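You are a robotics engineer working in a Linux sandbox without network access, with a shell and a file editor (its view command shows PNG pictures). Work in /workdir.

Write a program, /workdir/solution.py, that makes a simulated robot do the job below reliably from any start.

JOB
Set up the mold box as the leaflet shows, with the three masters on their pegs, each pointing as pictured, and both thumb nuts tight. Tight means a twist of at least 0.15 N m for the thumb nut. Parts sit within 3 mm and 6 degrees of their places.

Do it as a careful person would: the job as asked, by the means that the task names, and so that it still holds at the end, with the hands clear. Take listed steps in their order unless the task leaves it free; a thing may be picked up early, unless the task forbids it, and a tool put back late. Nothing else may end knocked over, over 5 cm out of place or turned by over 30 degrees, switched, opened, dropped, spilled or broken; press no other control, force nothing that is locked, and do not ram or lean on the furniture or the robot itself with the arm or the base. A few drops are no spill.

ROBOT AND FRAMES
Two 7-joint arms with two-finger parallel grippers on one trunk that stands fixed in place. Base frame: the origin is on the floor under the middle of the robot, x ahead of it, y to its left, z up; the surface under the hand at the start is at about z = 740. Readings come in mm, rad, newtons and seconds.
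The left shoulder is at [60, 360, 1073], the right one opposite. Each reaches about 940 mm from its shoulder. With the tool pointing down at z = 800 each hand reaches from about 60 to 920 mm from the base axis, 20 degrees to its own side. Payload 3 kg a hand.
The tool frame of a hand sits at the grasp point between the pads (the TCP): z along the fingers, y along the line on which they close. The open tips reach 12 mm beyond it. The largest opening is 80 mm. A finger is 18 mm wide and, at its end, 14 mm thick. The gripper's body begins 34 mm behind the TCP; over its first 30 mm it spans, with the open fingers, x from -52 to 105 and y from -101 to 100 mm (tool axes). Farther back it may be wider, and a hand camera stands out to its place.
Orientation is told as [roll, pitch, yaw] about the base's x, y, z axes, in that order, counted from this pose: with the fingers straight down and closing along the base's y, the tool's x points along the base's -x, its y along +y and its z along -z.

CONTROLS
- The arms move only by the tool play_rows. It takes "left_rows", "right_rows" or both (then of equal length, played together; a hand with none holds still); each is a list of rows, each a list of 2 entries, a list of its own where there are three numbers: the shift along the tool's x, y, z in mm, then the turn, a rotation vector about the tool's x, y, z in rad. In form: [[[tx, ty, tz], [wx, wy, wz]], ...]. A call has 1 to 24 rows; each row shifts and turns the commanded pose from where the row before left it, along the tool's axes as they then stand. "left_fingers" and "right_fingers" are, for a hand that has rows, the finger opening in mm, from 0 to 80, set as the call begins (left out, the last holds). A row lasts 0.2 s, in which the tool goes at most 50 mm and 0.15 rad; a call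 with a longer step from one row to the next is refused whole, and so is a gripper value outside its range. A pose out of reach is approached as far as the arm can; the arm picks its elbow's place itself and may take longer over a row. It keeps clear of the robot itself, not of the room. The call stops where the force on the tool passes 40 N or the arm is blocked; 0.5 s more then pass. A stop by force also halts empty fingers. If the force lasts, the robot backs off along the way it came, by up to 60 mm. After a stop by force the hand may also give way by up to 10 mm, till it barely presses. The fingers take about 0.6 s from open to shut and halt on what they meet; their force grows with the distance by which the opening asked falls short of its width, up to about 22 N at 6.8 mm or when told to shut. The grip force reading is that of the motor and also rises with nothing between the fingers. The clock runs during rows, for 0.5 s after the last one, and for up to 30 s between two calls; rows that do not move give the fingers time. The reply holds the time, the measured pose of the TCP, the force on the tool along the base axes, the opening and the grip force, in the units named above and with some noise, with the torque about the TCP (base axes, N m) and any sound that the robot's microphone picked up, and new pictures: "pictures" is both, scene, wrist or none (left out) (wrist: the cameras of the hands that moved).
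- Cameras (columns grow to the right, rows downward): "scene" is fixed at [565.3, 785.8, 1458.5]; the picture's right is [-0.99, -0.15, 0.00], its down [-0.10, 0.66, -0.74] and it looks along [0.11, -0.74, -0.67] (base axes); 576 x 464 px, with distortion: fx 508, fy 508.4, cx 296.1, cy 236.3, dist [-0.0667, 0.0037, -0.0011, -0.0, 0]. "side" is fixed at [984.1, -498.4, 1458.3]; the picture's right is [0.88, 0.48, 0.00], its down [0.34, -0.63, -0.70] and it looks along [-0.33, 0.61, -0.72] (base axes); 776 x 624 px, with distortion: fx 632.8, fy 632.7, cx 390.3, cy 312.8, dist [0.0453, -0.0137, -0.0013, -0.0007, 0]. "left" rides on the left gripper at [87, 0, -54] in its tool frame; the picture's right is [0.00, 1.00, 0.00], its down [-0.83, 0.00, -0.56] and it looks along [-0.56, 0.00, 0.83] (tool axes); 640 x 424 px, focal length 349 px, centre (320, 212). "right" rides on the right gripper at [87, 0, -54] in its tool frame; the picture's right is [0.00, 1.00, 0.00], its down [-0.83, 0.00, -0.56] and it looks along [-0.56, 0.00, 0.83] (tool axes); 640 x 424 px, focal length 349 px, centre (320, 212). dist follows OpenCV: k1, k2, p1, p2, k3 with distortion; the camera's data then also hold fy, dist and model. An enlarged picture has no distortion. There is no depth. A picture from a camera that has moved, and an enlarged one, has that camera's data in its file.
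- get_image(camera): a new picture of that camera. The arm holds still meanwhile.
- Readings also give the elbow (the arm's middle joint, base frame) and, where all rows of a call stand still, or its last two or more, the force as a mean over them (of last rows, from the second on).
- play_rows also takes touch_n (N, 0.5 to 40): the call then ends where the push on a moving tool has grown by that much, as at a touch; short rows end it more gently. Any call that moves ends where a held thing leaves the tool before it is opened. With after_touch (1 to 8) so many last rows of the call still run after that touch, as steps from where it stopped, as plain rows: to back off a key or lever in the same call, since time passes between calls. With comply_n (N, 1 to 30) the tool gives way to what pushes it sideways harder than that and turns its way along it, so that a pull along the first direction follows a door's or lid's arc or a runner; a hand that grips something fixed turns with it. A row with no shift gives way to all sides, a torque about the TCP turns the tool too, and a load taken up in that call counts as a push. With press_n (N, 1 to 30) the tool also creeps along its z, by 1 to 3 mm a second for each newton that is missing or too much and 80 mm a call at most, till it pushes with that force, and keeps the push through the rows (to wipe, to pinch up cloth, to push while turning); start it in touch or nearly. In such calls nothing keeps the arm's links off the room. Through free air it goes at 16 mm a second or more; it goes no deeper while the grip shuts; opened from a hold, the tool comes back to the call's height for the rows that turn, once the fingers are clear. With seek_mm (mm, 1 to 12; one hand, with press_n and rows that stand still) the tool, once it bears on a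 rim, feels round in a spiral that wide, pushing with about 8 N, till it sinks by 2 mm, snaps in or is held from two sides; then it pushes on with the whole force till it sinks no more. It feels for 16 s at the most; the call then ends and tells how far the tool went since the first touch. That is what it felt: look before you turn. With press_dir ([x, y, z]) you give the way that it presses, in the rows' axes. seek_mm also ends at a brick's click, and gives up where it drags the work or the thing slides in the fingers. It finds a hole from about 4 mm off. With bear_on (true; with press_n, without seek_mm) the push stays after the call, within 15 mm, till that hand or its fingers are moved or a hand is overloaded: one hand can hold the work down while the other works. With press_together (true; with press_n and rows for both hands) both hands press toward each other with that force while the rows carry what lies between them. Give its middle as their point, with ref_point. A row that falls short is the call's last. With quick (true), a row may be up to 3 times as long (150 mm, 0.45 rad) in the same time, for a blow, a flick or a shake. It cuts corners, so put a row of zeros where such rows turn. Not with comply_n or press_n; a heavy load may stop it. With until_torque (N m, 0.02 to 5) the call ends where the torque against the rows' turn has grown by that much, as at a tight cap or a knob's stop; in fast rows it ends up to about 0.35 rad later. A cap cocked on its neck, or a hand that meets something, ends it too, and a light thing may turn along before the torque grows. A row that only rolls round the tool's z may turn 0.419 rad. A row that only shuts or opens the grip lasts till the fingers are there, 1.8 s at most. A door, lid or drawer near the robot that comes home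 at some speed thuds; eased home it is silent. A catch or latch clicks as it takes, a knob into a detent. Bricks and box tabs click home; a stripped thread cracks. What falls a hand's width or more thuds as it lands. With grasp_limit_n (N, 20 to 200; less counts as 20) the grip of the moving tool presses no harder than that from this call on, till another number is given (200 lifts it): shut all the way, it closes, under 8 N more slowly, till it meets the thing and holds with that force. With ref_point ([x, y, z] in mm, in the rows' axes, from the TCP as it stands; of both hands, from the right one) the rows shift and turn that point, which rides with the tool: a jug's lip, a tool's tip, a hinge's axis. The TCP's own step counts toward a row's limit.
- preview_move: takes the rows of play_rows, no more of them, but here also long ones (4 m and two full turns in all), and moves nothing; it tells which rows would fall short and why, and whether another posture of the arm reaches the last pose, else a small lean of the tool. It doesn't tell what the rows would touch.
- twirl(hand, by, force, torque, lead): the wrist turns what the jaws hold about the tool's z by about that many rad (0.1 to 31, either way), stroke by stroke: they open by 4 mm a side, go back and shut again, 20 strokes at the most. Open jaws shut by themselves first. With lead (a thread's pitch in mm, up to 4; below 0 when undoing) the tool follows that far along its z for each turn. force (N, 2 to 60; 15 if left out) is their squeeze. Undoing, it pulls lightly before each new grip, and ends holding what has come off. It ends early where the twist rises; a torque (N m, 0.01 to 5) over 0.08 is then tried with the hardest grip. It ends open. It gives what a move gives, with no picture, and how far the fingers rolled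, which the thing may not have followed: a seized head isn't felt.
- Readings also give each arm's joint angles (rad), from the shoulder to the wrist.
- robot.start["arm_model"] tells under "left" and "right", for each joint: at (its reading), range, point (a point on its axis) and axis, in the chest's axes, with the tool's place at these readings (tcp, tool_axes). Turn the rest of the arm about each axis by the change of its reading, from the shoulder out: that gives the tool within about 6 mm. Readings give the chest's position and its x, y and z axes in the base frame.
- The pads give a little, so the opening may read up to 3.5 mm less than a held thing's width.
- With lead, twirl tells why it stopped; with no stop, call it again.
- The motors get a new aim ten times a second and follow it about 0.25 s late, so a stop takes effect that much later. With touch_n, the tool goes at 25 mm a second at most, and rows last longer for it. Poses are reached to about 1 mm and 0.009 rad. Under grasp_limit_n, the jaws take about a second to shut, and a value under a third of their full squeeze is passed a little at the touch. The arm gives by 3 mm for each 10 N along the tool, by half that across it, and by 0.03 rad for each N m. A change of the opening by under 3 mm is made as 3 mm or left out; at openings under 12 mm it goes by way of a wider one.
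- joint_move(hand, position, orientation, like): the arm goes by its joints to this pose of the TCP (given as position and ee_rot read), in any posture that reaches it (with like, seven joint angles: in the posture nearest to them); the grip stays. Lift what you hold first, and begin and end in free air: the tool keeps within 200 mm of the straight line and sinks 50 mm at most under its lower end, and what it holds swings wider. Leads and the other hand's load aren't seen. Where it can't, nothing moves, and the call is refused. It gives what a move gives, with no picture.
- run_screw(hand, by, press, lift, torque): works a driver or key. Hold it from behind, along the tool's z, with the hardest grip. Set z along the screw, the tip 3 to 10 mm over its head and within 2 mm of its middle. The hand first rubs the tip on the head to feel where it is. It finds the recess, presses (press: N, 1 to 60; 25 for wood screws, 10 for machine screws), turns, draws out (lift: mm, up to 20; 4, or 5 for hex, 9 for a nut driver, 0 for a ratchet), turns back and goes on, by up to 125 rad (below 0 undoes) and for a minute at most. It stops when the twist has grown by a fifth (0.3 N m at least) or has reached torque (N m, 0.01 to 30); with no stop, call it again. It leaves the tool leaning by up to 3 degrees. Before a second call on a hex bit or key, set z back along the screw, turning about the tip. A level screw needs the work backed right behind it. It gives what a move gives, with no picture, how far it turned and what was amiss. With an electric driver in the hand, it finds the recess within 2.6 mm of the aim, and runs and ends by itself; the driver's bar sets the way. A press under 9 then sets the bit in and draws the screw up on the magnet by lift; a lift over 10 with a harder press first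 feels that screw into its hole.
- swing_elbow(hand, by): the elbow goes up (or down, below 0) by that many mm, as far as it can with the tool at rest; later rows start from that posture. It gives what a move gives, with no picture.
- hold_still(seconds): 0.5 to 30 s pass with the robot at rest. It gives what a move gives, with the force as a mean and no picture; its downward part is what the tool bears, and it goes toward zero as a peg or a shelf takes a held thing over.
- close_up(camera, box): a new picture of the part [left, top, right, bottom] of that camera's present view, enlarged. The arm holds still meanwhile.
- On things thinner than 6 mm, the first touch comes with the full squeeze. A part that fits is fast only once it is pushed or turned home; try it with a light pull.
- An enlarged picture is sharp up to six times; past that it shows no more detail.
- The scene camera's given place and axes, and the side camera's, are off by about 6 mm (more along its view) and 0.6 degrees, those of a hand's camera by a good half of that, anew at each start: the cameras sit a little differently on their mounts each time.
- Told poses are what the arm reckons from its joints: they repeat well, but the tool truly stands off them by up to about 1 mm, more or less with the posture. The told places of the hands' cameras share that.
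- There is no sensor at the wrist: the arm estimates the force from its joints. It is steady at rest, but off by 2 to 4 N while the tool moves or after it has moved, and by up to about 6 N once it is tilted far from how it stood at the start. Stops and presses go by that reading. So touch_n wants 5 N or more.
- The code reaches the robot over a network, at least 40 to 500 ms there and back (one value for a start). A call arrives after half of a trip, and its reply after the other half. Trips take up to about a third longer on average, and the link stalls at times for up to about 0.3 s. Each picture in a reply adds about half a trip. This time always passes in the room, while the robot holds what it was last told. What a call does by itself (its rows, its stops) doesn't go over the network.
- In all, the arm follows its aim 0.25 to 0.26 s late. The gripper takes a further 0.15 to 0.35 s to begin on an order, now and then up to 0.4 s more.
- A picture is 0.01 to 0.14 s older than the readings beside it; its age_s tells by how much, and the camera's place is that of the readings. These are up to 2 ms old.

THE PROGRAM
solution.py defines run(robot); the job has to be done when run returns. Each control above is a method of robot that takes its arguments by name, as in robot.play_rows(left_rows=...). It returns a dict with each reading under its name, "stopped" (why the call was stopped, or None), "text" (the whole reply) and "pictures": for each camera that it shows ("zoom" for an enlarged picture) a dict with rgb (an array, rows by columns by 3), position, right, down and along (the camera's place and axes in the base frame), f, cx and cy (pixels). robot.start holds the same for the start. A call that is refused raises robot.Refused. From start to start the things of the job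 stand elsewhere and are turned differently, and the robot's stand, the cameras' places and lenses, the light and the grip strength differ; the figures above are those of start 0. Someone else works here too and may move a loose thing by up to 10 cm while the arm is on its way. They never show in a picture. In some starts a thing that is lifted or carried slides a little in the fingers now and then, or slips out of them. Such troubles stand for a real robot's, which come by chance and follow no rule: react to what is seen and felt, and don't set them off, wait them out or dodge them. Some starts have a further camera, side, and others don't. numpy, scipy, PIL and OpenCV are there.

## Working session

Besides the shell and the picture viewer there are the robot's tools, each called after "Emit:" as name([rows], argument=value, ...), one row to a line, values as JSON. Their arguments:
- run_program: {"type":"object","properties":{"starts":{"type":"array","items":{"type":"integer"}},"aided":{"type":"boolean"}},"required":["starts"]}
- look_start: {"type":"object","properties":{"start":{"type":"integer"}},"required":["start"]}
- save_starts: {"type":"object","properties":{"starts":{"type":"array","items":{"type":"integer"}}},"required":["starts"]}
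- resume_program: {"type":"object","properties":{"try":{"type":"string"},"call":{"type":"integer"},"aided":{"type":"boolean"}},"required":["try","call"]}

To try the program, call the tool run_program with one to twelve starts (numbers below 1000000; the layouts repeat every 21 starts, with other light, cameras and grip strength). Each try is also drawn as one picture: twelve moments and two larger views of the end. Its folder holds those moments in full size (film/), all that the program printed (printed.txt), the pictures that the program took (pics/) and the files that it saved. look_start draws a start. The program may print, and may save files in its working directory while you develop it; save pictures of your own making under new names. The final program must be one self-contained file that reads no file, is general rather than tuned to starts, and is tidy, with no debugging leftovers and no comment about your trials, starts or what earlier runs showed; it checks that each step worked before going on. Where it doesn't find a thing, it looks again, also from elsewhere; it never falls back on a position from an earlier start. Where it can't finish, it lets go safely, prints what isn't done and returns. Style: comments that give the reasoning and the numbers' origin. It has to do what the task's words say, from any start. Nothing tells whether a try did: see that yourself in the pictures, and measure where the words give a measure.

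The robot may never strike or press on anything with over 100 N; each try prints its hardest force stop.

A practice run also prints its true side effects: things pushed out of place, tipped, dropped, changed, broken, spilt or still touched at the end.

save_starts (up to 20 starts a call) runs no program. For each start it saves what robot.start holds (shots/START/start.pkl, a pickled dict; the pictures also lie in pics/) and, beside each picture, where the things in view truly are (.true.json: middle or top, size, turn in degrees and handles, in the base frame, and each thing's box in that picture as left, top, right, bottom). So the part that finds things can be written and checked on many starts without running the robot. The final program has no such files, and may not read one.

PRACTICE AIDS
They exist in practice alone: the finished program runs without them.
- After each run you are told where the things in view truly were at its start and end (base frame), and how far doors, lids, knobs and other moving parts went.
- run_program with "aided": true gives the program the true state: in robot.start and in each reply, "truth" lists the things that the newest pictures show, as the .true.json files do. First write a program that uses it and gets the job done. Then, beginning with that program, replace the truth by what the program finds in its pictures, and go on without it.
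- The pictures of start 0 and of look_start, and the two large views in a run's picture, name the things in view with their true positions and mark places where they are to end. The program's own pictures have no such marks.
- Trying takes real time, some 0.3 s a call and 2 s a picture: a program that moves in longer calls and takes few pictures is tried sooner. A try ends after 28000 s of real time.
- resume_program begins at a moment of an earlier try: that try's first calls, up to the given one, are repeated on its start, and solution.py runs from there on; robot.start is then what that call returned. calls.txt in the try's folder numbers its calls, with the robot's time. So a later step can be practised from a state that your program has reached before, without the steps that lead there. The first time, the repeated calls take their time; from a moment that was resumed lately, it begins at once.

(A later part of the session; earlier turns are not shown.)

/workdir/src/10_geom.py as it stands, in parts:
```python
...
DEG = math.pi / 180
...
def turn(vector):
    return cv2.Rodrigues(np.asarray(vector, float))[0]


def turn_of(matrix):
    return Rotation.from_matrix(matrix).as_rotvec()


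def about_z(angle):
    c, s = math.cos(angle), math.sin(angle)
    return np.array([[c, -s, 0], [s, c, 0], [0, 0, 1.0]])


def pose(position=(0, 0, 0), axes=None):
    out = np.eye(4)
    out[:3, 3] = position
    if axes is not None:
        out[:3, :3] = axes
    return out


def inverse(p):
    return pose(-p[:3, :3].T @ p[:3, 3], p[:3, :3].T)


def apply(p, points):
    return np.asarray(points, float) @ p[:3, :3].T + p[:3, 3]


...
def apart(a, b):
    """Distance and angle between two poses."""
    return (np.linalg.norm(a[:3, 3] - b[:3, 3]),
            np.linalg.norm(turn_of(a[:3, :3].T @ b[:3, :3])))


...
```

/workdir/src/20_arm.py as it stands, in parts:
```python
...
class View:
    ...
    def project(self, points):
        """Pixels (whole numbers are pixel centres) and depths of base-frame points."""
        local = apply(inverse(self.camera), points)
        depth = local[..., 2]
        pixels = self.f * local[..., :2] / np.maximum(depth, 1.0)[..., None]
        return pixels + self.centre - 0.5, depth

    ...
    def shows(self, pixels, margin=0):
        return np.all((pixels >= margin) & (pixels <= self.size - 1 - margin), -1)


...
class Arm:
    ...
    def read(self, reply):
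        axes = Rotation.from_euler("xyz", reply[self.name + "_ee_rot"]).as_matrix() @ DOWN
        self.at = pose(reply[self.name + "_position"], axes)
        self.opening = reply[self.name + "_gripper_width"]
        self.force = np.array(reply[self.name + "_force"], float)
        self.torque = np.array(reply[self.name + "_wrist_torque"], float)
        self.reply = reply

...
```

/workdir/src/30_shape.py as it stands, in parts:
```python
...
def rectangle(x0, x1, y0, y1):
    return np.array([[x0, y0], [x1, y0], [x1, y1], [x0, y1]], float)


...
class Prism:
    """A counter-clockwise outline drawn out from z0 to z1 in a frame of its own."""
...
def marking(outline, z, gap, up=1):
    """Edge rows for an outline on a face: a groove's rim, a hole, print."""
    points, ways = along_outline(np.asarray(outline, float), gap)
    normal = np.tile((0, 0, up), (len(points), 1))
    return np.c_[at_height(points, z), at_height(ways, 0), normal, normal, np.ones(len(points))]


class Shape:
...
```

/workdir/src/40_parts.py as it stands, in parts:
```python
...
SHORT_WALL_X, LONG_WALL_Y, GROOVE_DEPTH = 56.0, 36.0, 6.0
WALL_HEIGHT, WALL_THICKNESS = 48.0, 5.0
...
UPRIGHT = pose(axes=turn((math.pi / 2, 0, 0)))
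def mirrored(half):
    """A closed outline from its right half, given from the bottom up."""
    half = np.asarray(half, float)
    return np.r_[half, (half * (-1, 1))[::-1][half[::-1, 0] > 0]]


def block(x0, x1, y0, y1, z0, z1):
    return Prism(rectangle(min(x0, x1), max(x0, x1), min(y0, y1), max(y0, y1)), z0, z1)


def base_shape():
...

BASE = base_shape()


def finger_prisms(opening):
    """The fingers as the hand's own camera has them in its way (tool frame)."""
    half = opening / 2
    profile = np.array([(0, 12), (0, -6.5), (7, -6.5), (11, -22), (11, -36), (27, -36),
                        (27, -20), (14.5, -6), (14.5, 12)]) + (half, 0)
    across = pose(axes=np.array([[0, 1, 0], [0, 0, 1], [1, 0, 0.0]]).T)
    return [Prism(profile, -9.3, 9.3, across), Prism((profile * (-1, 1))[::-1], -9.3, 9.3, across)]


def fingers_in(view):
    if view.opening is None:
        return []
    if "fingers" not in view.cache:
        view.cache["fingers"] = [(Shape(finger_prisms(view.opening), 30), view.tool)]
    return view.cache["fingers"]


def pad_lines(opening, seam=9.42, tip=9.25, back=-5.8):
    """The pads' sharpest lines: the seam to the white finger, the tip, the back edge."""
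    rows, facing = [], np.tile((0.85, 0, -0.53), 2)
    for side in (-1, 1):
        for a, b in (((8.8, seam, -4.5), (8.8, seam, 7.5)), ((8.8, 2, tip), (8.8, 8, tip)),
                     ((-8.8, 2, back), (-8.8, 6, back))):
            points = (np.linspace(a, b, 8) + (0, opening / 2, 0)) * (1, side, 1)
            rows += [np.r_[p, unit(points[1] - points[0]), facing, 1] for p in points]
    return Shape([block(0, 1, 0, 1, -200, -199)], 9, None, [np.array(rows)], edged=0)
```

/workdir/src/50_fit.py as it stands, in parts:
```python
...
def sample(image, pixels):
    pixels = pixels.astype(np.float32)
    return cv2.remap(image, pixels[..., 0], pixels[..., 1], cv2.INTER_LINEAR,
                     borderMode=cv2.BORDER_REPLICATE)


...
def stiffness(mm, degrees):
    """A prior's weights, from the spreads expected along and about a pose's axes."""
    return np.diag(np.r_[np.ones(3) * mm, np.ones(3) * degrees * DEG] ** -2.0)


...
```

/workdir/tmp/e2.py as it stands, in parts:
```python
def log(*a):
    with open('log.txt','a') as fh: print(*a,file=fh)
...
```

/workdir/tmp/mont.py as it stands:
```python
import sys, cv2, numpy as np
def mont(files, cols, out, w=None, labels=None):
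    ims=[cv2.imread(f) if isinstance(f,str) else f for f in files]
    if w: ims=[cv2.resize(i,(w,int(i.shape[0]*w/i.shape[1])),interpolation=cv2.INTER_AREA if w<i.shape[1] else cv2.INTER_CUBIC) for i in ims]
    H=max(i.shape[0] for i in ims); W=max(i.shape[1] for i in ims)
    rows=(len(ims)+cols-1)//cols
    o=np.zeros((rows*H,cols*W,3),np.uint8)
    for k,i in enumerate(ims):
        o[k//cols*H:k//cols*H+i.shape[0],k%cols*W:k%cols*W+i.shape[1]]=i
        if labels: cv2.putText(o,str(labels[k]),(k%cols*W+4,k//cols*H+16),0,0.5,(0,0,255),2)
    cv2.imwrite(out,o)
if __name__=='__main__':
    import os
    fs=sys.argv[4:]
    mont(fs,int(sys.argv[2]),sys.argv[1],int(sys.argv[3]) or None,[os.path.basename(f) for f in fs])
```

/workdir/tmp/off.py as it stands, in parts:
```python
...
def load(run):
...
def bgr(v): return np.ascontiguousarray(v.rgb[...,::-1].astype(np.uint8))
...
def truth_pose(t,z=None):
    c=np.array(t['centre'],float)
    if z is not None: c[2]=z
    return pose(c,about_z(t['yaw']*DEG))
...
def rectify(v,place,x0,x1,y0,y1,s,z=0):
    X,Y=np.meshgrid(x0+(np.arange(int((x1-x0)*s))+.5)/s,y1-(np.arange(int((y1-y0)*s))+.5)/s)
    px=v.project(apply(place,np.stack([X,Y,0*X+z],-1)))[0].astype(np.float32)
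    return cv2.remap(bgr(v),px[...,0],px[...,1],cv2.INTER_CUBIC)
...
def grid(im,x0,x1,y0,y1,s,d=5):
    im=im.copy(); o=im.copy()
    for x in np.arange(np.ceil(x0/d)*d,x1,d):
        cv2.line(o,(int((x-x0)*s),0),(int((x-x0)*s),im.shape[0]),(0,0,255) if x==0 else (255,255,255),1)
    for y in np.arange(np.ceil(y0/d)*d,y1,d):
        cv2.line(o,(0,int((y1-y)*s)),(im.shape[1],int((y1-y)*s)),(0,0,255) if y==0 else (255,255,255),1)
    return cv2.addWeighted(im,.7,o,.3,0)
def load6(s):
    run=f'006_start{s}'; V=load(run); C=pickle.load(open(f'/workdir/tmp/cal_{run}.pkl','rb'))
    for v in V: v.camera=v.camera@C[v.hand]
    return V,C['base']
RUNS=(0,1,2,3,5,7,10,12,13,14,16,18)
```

View /workdir/tmp/m1.png

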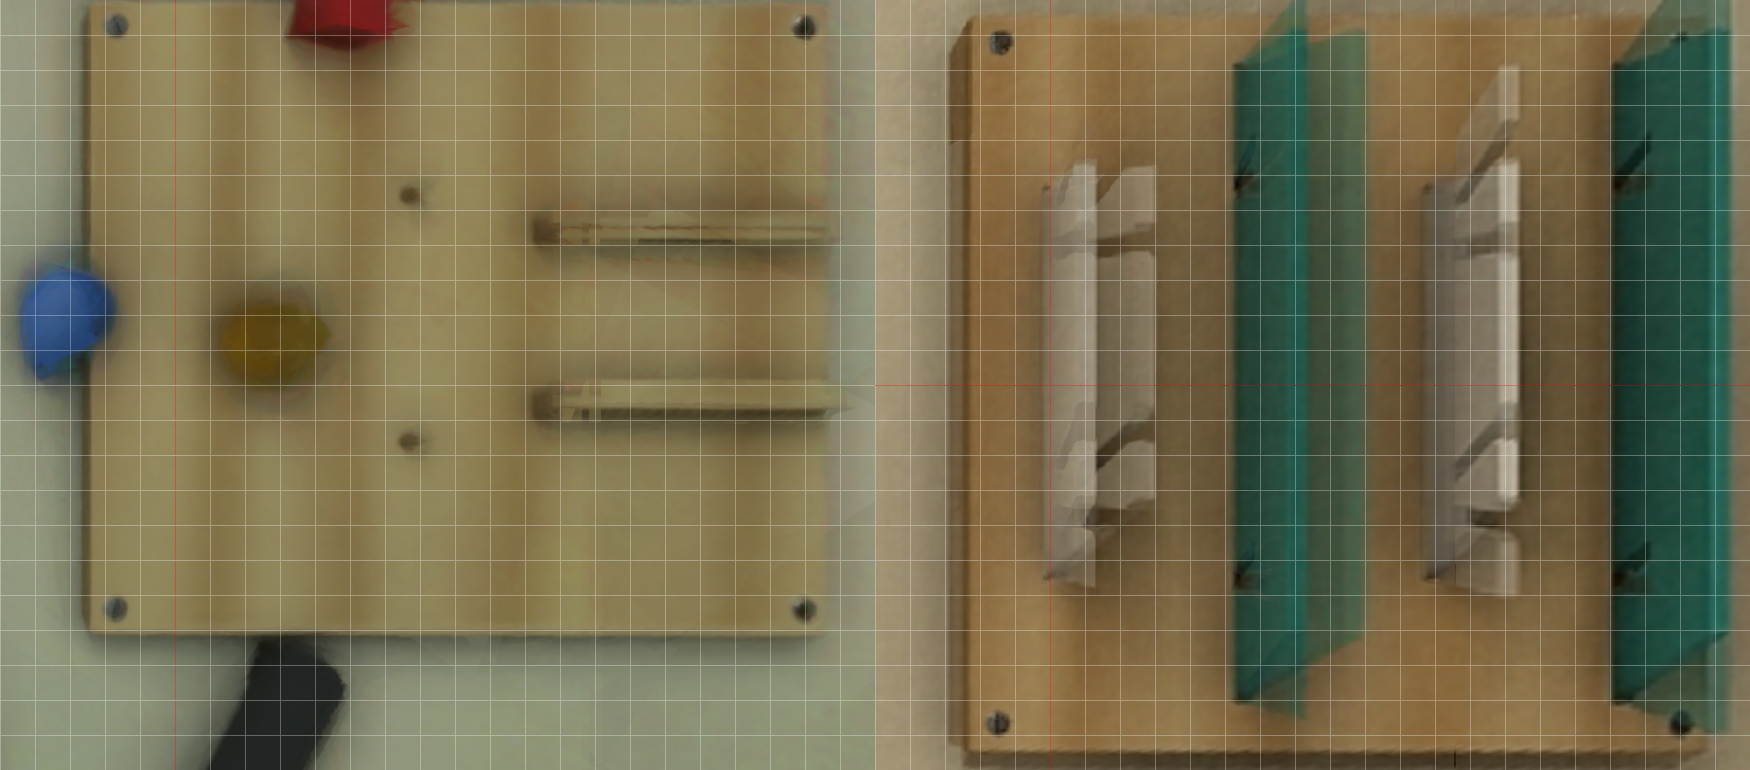

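View /workdir/tmp/m2.png

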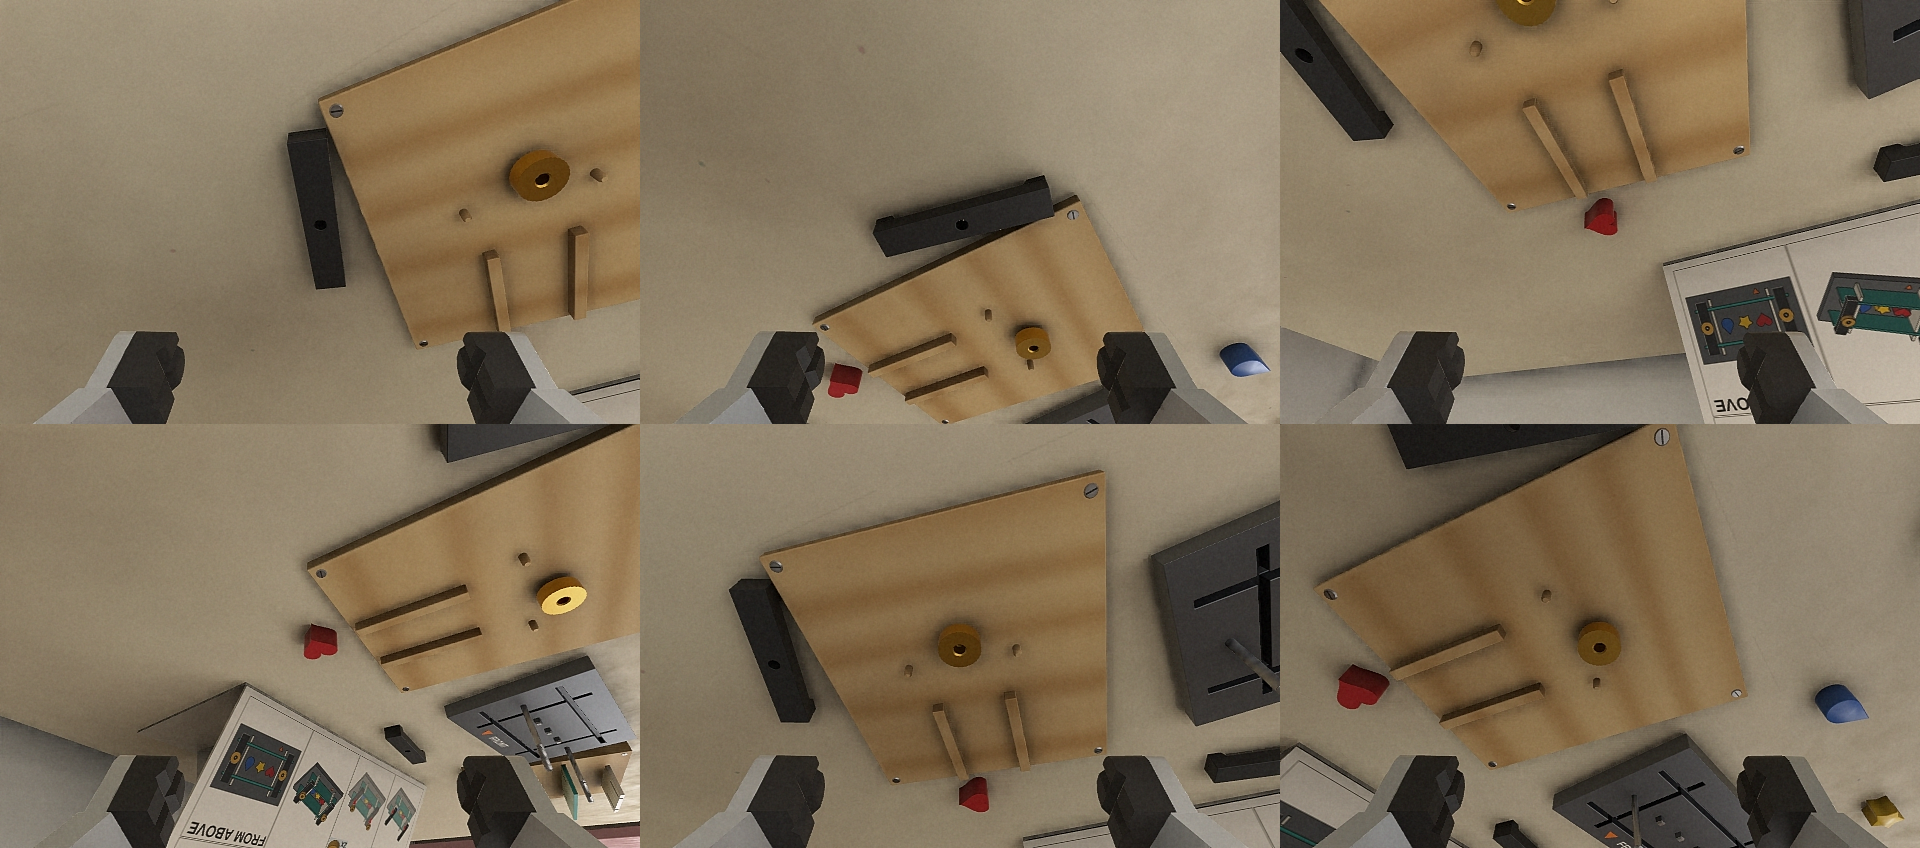

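```bash
cd /workdir; cat > tmp/t3.py <<'E'
exec(open('/workdir/tmp/off.py').read())
for s in (2,5,12,13,14):
    V,B=load6(s); A=[t for v in V for t in (getattr(v,'all',None) or [])]
    w=[t for t in A[:60] if 'wall' in t['name']]; x0=min(t['centre'][0] for t in w); y0=w[0]['centre'][1]
    W=[v for v in V if v.tag in('survey','close')]
    def top(outline,z,at,r=(3,1.5,1,.7)):
        f=fit(Shape([Prism(outline,-.01,0)],2),pose((x0+at[0],y0+at[1],z)),W,stiffness(4,.05),r); return np.round(f.place[:3,3]-(x0,y0,0),1),round(f.support,2)
    print(s,'rack',top(rectangle(-105,105,-105,105),753,(81,0)),'board',top(rectangle(-105,105,-90,90),748,(81,-480)))
    for hw in (3,3.5,4): print('   rail',hw,top(rectangle(-40,40,-hw,hw),758,(141,-455)),top(rectangle(-40,40,-hw,hw),758,(141,-505)))
    print('   pin',top(arc(2.5),757,(66,-445),(2,1,.7)),top(arc(2.5),757,(66,-515),(2,1,.7)))
ims=[]
for s in RUNS:
    V,B=load6(s); ims.append(bgr([v for v in V if v.tag=='leafz'][0])[::-1,::-1])
mont(ims,4,'tmp/m1.png',w=480,labels=RUNS)
import json
for s in range(21):
    T=[t for c in ('scene','left','right') for t in json.load(open(f'/workdir/shots/{s}/pics/000_{c}.true.json'))['things']]
    l=[t for t in T if t['name']=='leaflet']; w=[t['centre'] for t in T if 'wall' in t['name']]
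    print(s,l and (l[0]['centre'],l[0]['yaw']),max(w)[:2],end=' | ')
E
python3 tmp/t3.py
```

```text
2 rack (array([ 81. ,  -0.3, 754.1]), np.float32(0.94)) board (array([  81. , -479.4,  747.7]), np.float32(0.65))
   rail 3 (array([ 141.1, -452.8,  755.7]), np.float32(0.75)) (array([ 140.8, -502.7,  755.5]), np.float32(0.76))
   rail 3.5 (array([ 140.6, -453.2,  755.7]), np.float32(0.75)) (array([ 140.7, -503.2,  755.4]), np.float32(0.76))
   rail 4 (array([ 141.1, -453.7,  755.5]), np.float32(0.73)) (array([ 141. , -503.7,  755.5]), np.float32(0.74))
   pin (array([  67.5, -442.6,  754.9]), np.float32(0.38)) (array([  66.2, -514.5,  756.6]), np.float32(0.28))
5 rack (array([ 80.9,  -0.7, 754.5]), np.float32(0.9)) board (array([  80.5, -478.2,  748.4]), np.float32(0.52))
   rail 3 (array([ 139.2, -453. ,  755.5]), np.float32(0.69)) (array([ 139. , -503. ,  754.9]), np.float32(0.69))
   rail 3.5 (array([ 138.9, -453.3,  755.6]), np.float32(0.7)) (array([ 139.4, -503.9,  754.7]), np.float32(0.67))
   rail 4 (array([ 139.5, -454.4,  754.8]), np.float32(0.72)) (array([ 139.1, -504.2,  755. ]), np.float32(0.71))
   pin (array([  64.7, -444.5,  758.3]), np.float32(0.33)) (array([  64.5, -513.5,  757.5]), np.float32(0.38))
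12 rack (array([ 81.6,  -0.4, 753.8]), np.float32(0.91)) board (array([  81.5, -479.5,  747.6]), np.float32(0.58))
   rail 3 (array([ 141.9, -453. ,  755.4]), np.float32(0.72)) (array([ 142.2, -503.4,  755.6]), np.float32(0.72))
   rail 3.5 (array([ 141.8, -453.4,  755.6]), np.float32(0.74)) (array([ 142.4, -503.8,  755.5]), np.float32(0.72))
   rail 4 (array([ 141.8, -453.9,  755.7]), np.float32(0.7)) (array([ 142.1, -504.4,  755.4]), np.float32(0.64))
   pin (array([  67.6, -446.1,  756.5]), np.float32(0.28)) (array([  66.5, -514.1,  756.9]), np.float32(0.25))
13 rack (array([ 82. ,  -0.9, 754.2]), np.float32(0.92)) board (array([  81.1, -477.8,  748.4]), np.float32(0.68))
   rail 3 (array([ 140.4, -453.9,  756.4]), np.float32(0.8)) (array([ 141.2, -504. ,  756.1]), np.float32(0.8))
   rail 3.5 (array([ 139.8, -454.3,  756.5]), np.float32(0.78)) (array([ 141.3, -504.3,  756.5]), np.float32(0.82))
   rail 4 (array([ 140.6, -454.9,  756.3]), np.float32(0.76)) (array([ 140.6, -504.6,  756.8]), np.float32(0.81))
   pin (array([  66.3, -443. ,  754.5]), np.float32(0.48)) (array([  66.4, -511.8,  755.2]), np.float32(0.57))
14 rack (array([ 78. ,  -0.6, 754.4]), np.float32(0.86)) board (array([  78.6, -477.4,  747.7]), np.float32(0.5))
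   rail 3 (array([ 143.8, -455. ,  755.1]), np.float32(0.63)) (array([ 141.3, -505.4,  760.6]), np.float32(0.56))
   rail 3.5 (array([ 140.4, -455.2,  758. ]), np.float32(0.52)) (array([ 141.2, -505.8,  760.9]), np.float32(0.56))
   rail 4 (array([ 139.7, -454.8,  758.7]), np.float32(0.55)) (array([ 139.7, -506.2,  761.9]), np.float32(0.57))
   pin (array([  65. , -443.9,  757.8]), np.float32(0.32)) (array([  66. , -514.1,  757.5]), np.float32(0.41))
0 [] [836.0, 340.0] | 1 [] [786.0, 340.0] | 2 [] [836.0, 440.0] | 3 [] [786.0, 290.0] | 4 [] [836.0, 340.0] | 5 [] [886.0, 390.0] | 6 [] [786.0, 390.0] | 7 [] [836.0, 340.0] | 8 [] [786.0, 390.0] | 9 [] [836.0, 440.0] | 10 ([986.0, 31.0, 873.0], -93.0) [786.0, 290.0] | 11 [] [786.0, 440.0] | 12 [] [786.0, 440.0] | 13 [] [836.0, 290.0] | 14 [] [786.0, 390.0] | 15 [] [786.0, 290.0] | 16 [] [786.0, 440.0] | 17 [] [786.0, 340.0] | 18 [] [786.0, 240.0] | 19 [] [786.0, 440.0] | 20 [] [786.0, 340.0] | 
```

View /workdir/tmp/m1.png

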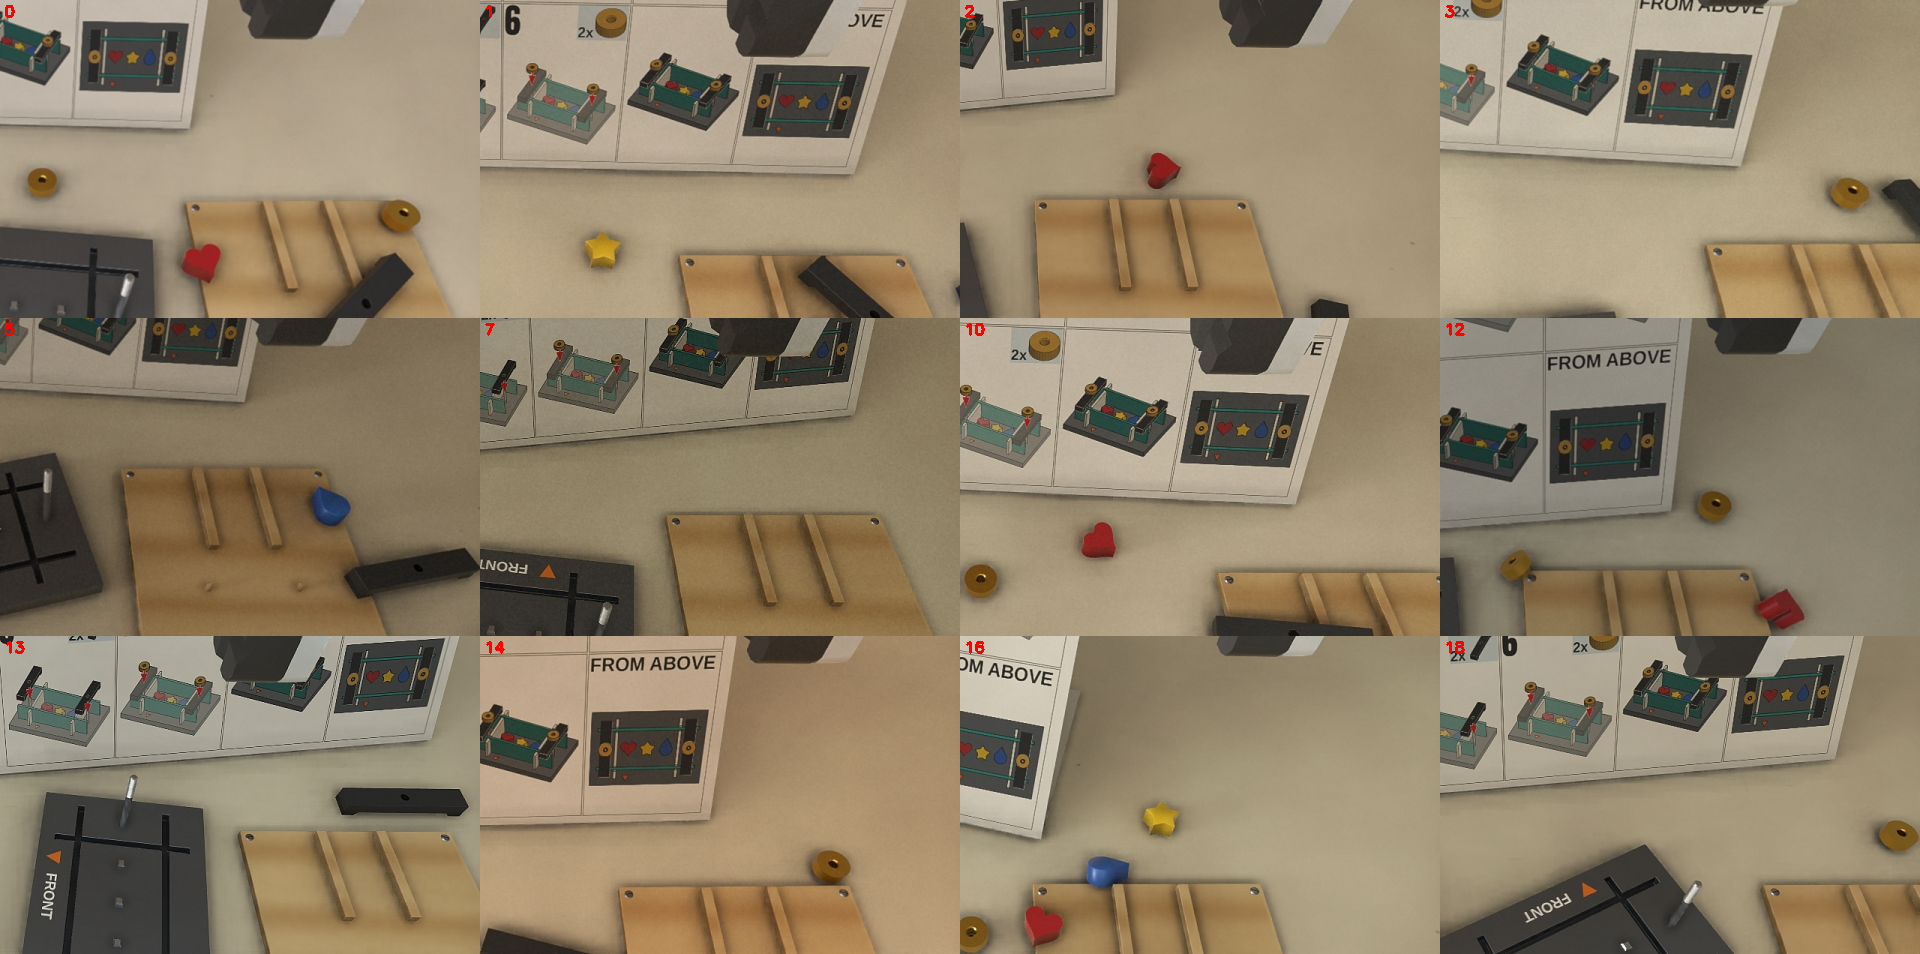

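```bash
cd /workdir; cat > tmp/t3.py <<'E'
exec(open('/workdir/tmp/off.py').read())
ims=[]
for s in (0,10,12,14):
    V,B=load6(s); A=[t for v in V for t in (getattr(v,'all',None) or []) if t['name']=='leaflet']; t=A[0]
    W=[v for v in V if v.tag in('survey','close','leafz')]
    P=truth_pose(t,740); best=None
    for a in (22,26,30):
      F=P@pose((0,-96,0),turn(((90-a)*DEG,0,0)))
      f=fit(Shape([Prism(rectangle(-210,210,0,297),-.01,0)],4),F,W,stiffness(10,3),(15,10,6,3,2,1.5))
      d=inverse(P)@f.place
      print(s,t['centre'],t['size'],a,round(f.support,2),f.count,d[:3,3],np.degrees(turn_of(d[:3,:3])))
      if best is None or f.support>best.support: best=f
    v=[v for v in V if v.tag=='leafz'][0]
    ims.append(grid(rectify(v,best.place,80,220,-10,150,5),80,220,-10,150,5,10))
mont(ims[1:],3,'tmp/m1.png')
E
python3 tmp/t3.py
```

```text
0 [1048.0, 148.0, 873.0] [420.0, 193.0, 265.0] 22 0.96 1738 [ -0.137 -95.72    6.114] [60.04   0.178 -0.101]
0 [1048.0, 148.0, 873.0] [420.0, 193.0, 265.0] 26 0.96 1738 [ -0.128 -95.759   6.147] [59.951  0.172 -0.105]
0 [1048.0, 148.0, 873.0] [420.0, 193.0, 265.0] 30 0.96 1738 [ -0.12  -95.796   6.177] [59.867  0.168 -0.108]
10 [986.0, 31.0, 873.0] [420.0, 193.0, 265.0] 22 0.88 2026 [  0.552 -92.965  11.377] [60.094  0.094 -0.013]
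10 [986.0, 31.0, 873.0] [420.0, 193.0, 265.0] 26 0.87 2041 [  1.24  -90.637   9.092] [59.021 -1.231 -0.409]
10 [986.0, 31.0, 873.0] [420.0, 193.0, 265.0] 30 0.87 2041 [  1.289 -90.618   9.067] [58.883 -1.292 -0.427]
12 [947.0, 148.0, 873.0] [420.0, 193.0, 265.0] 22 0.86 1883 [  2.429 -92.046   0.038] [59.69  -1.582 -0.494]
12 [947.0, 148.0, 873.0] [420.0, 193.0, 265.0] 26 0.86 1883 [  2.445 -92.097   0.13 ] [59.628 -1.584 -0.483]
12 [947.0, 148.0, 873.0] [420.0, 193.0, 265.0] 30 0.86 1880 [  2.466 -92.187   0.31 ] [59.525 -1.586 -0.464]
14 [968.0, 137.0, 873.0] [420.0, 193.0, 265.0] 22 0.84 1576 [  1.115 -96.68   11.77 ] [59.346  0.941  0.336]
14 [968.0, 137.0, 873.0] [420.0, 193.0, 265.0] 26 0.84 1574 [  1.117 -96.722  11.798] [59.262  0.953  0.329]
14 [968.0, 137.0, 873.0] [420.0, 193.0, 265.0] 30 0.84 1574 [  1.113 -96.836  11.898] [59.112  0.95   0.325]
```

View /workdir/tmp/m1.png

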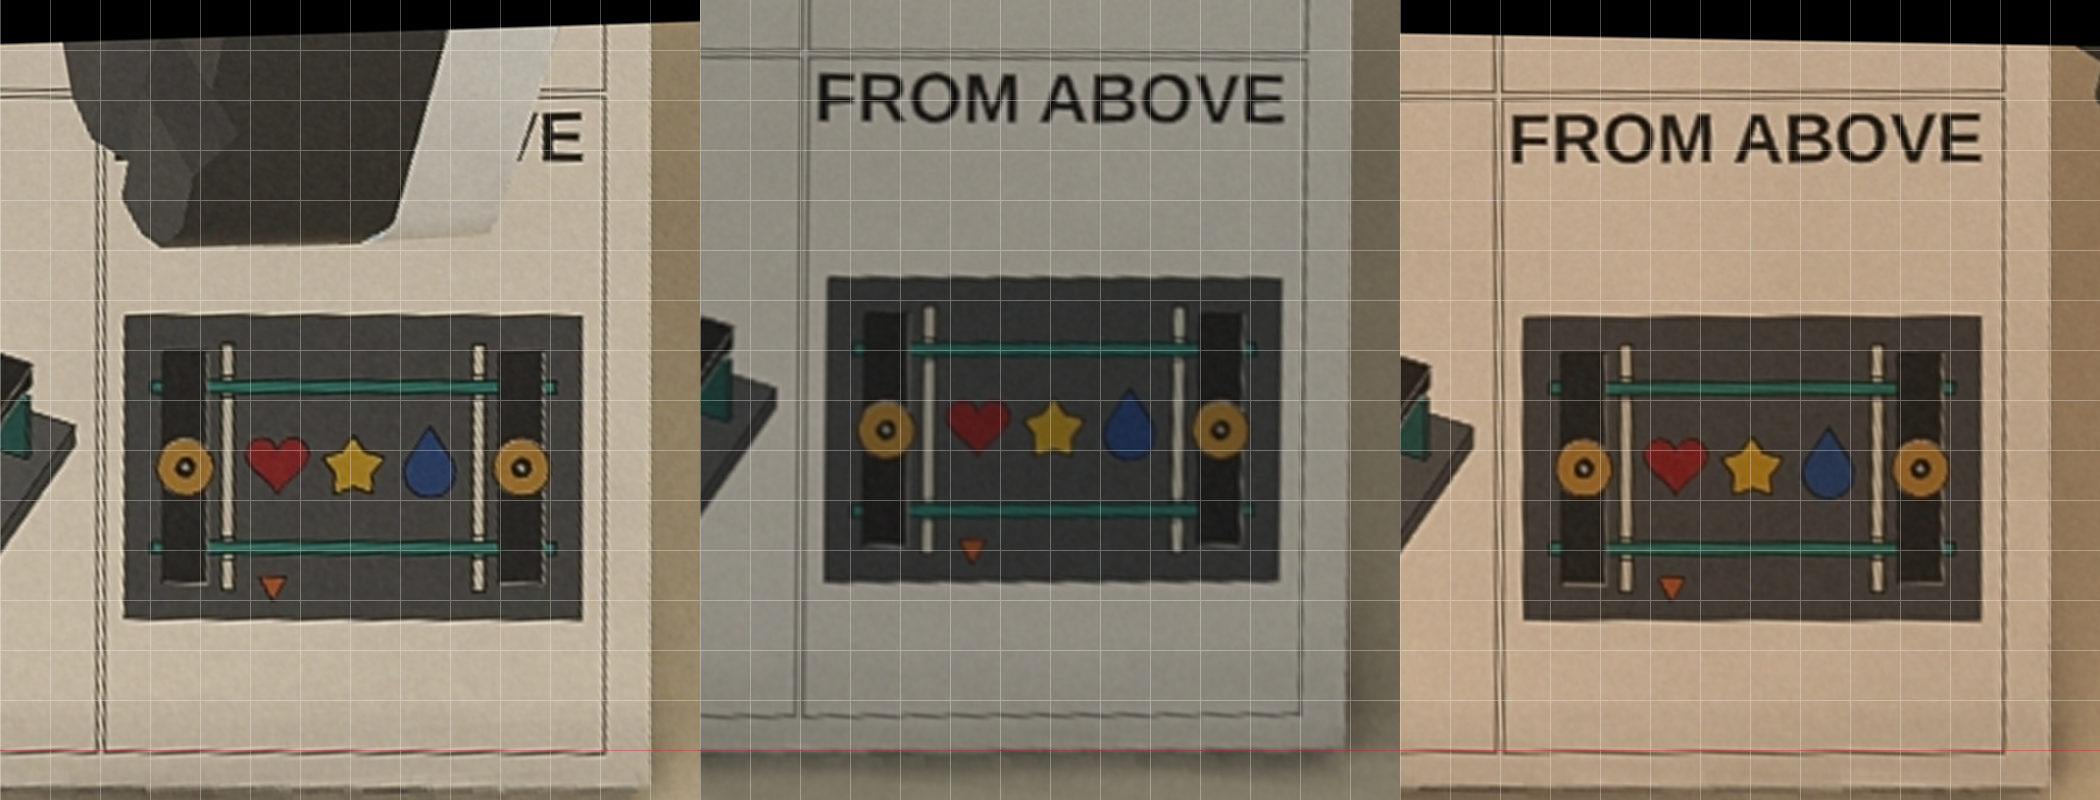

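```bash
cd /workdir; python3 - <<'E'
s=open('src/40_parts.py').read()
new='''BASE = base_shape()
# The rack's and the board's frames lie on the table under their middles.
RACK = Shape([block(-105, 105, -105, 105, 0, 14)], 4)
RACK_SLOTS = (-81, -27, 27, 81)  # short, long, short, long wall; they stand 5 mm up
BOARD = Shape([block(-105, 105, -90, 90, 0, 8)]
              + [block(20, 100, v - 3, v + 3, 8, 16) for v in (-25, 25)]
              + [Prism(arc(2.5, (-15, v), count=12), 8, 16) for v in (-35, 35)], 4)
# The leaflet's frame lies under the middle of its foot, x to the reader's right. The
# A3 sheet leans back 30 degrees; its drawing "from above" is at 0.451 of full size.
SHEET = pose((0, 0, 5), turn((60 * DEG, 0, 0)))
DRAWING, DRAWING_SCALE = SHEET @ pose((150.5, 64, 0)), 0.451


def leaflet_shape():
    edge = marking(rectangle(-102, 102, -68, 68) * DRAWING_SCALE, 0, 1.5)
    edge[:, :3] = apply(DRAWING, edge[:, :3])
    for k in (3, 6, 9):
        edge[:, k:k + 3] = edge[:, k:k + 3] @ SHEET[:3, :3].T
    return Shape([Prism(rectangle(-210, 210, 0, 297), -0.5, 0, SHEET)], 6, None, [edge])


LEAFLET = leaflet_shape()
HALF_TURN = pose(axes=about_z(math.pi))


class Kind(Shape):
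    """A sort of loose part. Its frame lies in its underside, on its hole's axis.

    `alike` are the turns that leave it the same for the job, `looks` those that
    only its socket or slots tell apart. `jaws` are the directions (degrees about
    its z) in which parallel pads hold it firmly, each with the places (x, y) between them.
    """

    def __init__(self, name, colour, prisms, jaws, gap=1.5, markings=(), alike=(), looks=()):
        super().__init__(prisms, gap, colour, markings)
        self.name, self.jaws = name, jaws
        self.alike, self.looks = [np.eye(4), *alike], [np.eye(4), *looks]
        self.height = self.corners[:, 2].max()
        self.middle = (self.corners.min(0) + self.corners.max(0)) / 2
        self.radius = np.linalg.norm(self.corners - self.middle, axis=1).max()


def flipped(height):
    return pose((0, 0, height), turn((0, math.pi, 0)))


SOCKET = rectangle(-3.22, 3.22, -3.22, 3.22)


def master(name, colour, outline, jaws, fold=1):
    """A master points along its +y."""
    turns = [pose(axes=about_z(2 * math.pi * k / fold)) for k in range(fold)]
    return Kind(name, colour, [Prism(outline, 0, 16)], jaws, 1.5, [marking(SOCKET, 0, 0.8, -1)],
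                looks=turns[1:] + [t @ flipped(16) for t in turns])


def heart_outline():
    """The classic heart curve, 28 mm wide; the socket is 3.1 mm nearer the tip than its origin."""
    t = np.linspace(0, 2 * math.pi, 40, endpoint=False)
    y = 13 * np.cos(t) - 5 * np.cos(2 * t) - 2 * np.cos(3 * t) - np.cos(4 * t)
    return np.c_[14 * np.sin(t) ** 3, -0.875 * y - 3.1]


def wall(name, colour, length, slot_x, slots_up):
    """Slots go half way through and are chamfered where they open."""
    slot = np.array([(2.85 + 2, 0), (2.85, 2.5), (2.85, 24)])
    slot = np.r_[slot * (-1, 1), slot[::-1]] + (slot_x, 0)
    half = np.r_[slot, [(length / 2, 0), (length / 2, WALL_HEIGHT)]]
    if slots_up:
        half = (half * (1, -1) + (0, WALL_HEIGHT))[::-1]
    prism = Prism(mirrored(half), -WALL_THICKNESS / 2, WALL_THICKNESS / 2, UPRIGHT)
    # Held off its middle, a wall lets the finger's root pass the stud beside it.
    places = [(x, 0) for x in ((-20, 20) if slots_up else (-40, -20, 0, 20, 40))]
    return Kind(name, colour, [prism], [(90, places)], 2.5, alike=[HALF_TURN],
                looks=[flipped(WALL_HEIGHT)])


HEART = master("heart", "red", heart_outline(), [(0, [(0, -6)]), (90, [(0, 0)])])
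STAR = master("star", "yellow", arc(1, start=90, end=450, count=10) * np.tile([[14.5], [8.7]], (5, 1)),
              [(90 + 72 * k, [(0, 0)]) for k in range(5)], fold=5)
DROP = master("drop", "blue", np.r_[arc(11.4, (0, -2.35), 146.2, 393.8, 24), [(0, 18.15)]],
              [(a, [(0, -2.35)]) for a in (0, -15, 15)])
SHORT_WALL = wall("short wall", "white", 110, LONG_WALL_Y, True)
LONG_WALL = wall("long wall", "teal", 180, SHORT_WALL_X, False)
# A bar's z = 0 is the underside of its body; the feet reach 4.5 mm lower.
BAR = Kind("clamp bar", "black",
           [Prism(mirrored([(39.5, 0), (42, -4.5), (52, -4.5), (52, 9.5)]), -10, 10, UPRIGHT)],
           [(90, [(x, 0) for x in (-25, -12, 0, 12, 25)])], 2,
           [marking(arc(3.6), 9.5, 1), marking(arc(3.6), 0, 1, -1)], alike=[HALF_TURN])
NUT = Kind("thumb nut", "yellow", [Prism(arc(12.5), 0, 14)], [(0, [(0, 0)])], 1.5,
           [marking(arc(4.1), 14, 1), marking(arc(4.1), 0, 1, -1)], looks=[flipped(14)])
MASTERS = (HEART, STAR, DROP)
'''
s=s.replace('BASE = base_shape()\n',new)
open('src/40_parts.py','w').write(s)
E
cat > src/45_colour.py <<'E'
# ---------------------------------------------------------------------------
# Colours, taken against the table's own, which cancels light, cast and exposure
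# ---------------------------------------------------------------------------

# Ranges of hue (degrees), saturation and brightness, from samples of each material.
COLOURS = {
    "red": ((-28, 12), (0.40, 9), (0.12, 9)),
    "orange": ((8, 30), (0.45, 9), (0.45, 9)),
    "yellow": ((30, 64), (0.53, 9), (0.12, 9)),
    "teal": ((155, 203), (0.33, 9), (0.10, 9)),
    "blue": ((207, 250), (0.42, 9), (0.15, 9)),
    "wood": ((18, 52), (0.16, 0.55), (0.45, 9)),
    "white": ((180, 275), (0.06, 0.3), (0.62, 9)),
    "dark": ((-99, 999), (-1, 0.42), (-1, 0.62)),
    "black": ((-99, 999), (-1, 0.45), (-1, 0.37)),
}


def table_colour(rgb, guess):
    """The median of the pixels that are about the table's guessed colour."""
    ratios = np.log((rgb.reshape(-1, 3) + 1) / guess)
    level = ratios.mean(1, keepdims=True)
    like = (np.abs(ratios - level).max(1) < 0.06) & (np.abs(level[:, 0]) < 0.6)
    return np.median(rgb.reshape(-1, 3)[like], 0) if like.mean() > 0.03 else guess


def likeness(view, colour):
    """A picture from 0 to 1 of how well each pixel fits the colour."""
    if "hsv" not in view.cache:
        smooth = cv2.GaussianBlur(view.rgb, (0, 0), 0.7)
        balanced = smooth / table_colour(smooth[::4, ::4], view.table).astype(np.float32)
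        view.cache["hsv"] = cv2.cvtColor(balanced, cv2.COLOR_RGB2HSV)
        view.cache["hsv"][..., 0] = (view.cache["hsv"][..., 0] + 60) % 360 - 60
    if colour not in view.cache:
        ramps = [np.minimum(values - low, high - values) / width + 0.5 for values, (low, high), width
                 in zip(cv2.split(view.cache["hsv"]), COLOURS[colour], (8, 0.1, 0.08))]
        view.cache[colour] = np.clip(np.min(ramps, 0), 0, 1)
    return view.cache[colour]


E
cat >> tmp/off.py <<'E'
def set_table(V):
    for h in ('left','right'):
        c=[]
        for v in V:
            if v.hand==h and v.tag=='survey':
                X,Y=np.meshgrid(np.arange(540,860,8.),np.arange(-550,650,8.)); px=v.project(np.stack([X,Y,0*X+740],-1).reshape(-1,3))[0]; px=px[v.shows(px)&(px[:,1]<300)]
                c.append(sample(v.rgb,px[None])[0])
        c=np.concatenate(c); t=np.median(c,0)
        for _ in range(3): t=table_colour(c,t)
        for v in V:
            if v.hand==h: v.table=t
PAL={'red':(0,0,255),'orange':(0,128,255),'yellow':(0,255,255),'teal':(200,200,0),'blue':(255,0,0),'wood':(40,90,130),'white':(255,255,255),'dark':(110,110,110),'black':(0,0,0)}
def classes(v):
    im=np.zeros(v.rgb.shape,np.float32)+(90,150,90)
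    for c in ('wood','white','dark','black','red','orange','yellow','teal','blue'):
        l=likeness(v,c)[...,None]; im=im*(1-l)+l*np.array(PAL[c])
    return im.astype(np.uint8)
E
cat > tmp/t3.py <<'E'
exec(open('/workdir/tmp/off.py').read())
import random; random.seed(int(sys.argv[1]))
ims=[]
for s in RUNS:
    V,B=load6(s); set_table(V)
    for v in [random.choice([v for v in V if v.tag==t]) for t in sys.argv[2:]]: ims+=[bgr(v),classes(v)]
mont(ims,6,'tmp/m1.png',w=330)
E
python3 tmp/t3.py 1 survey close
```

```text
(no output)
```

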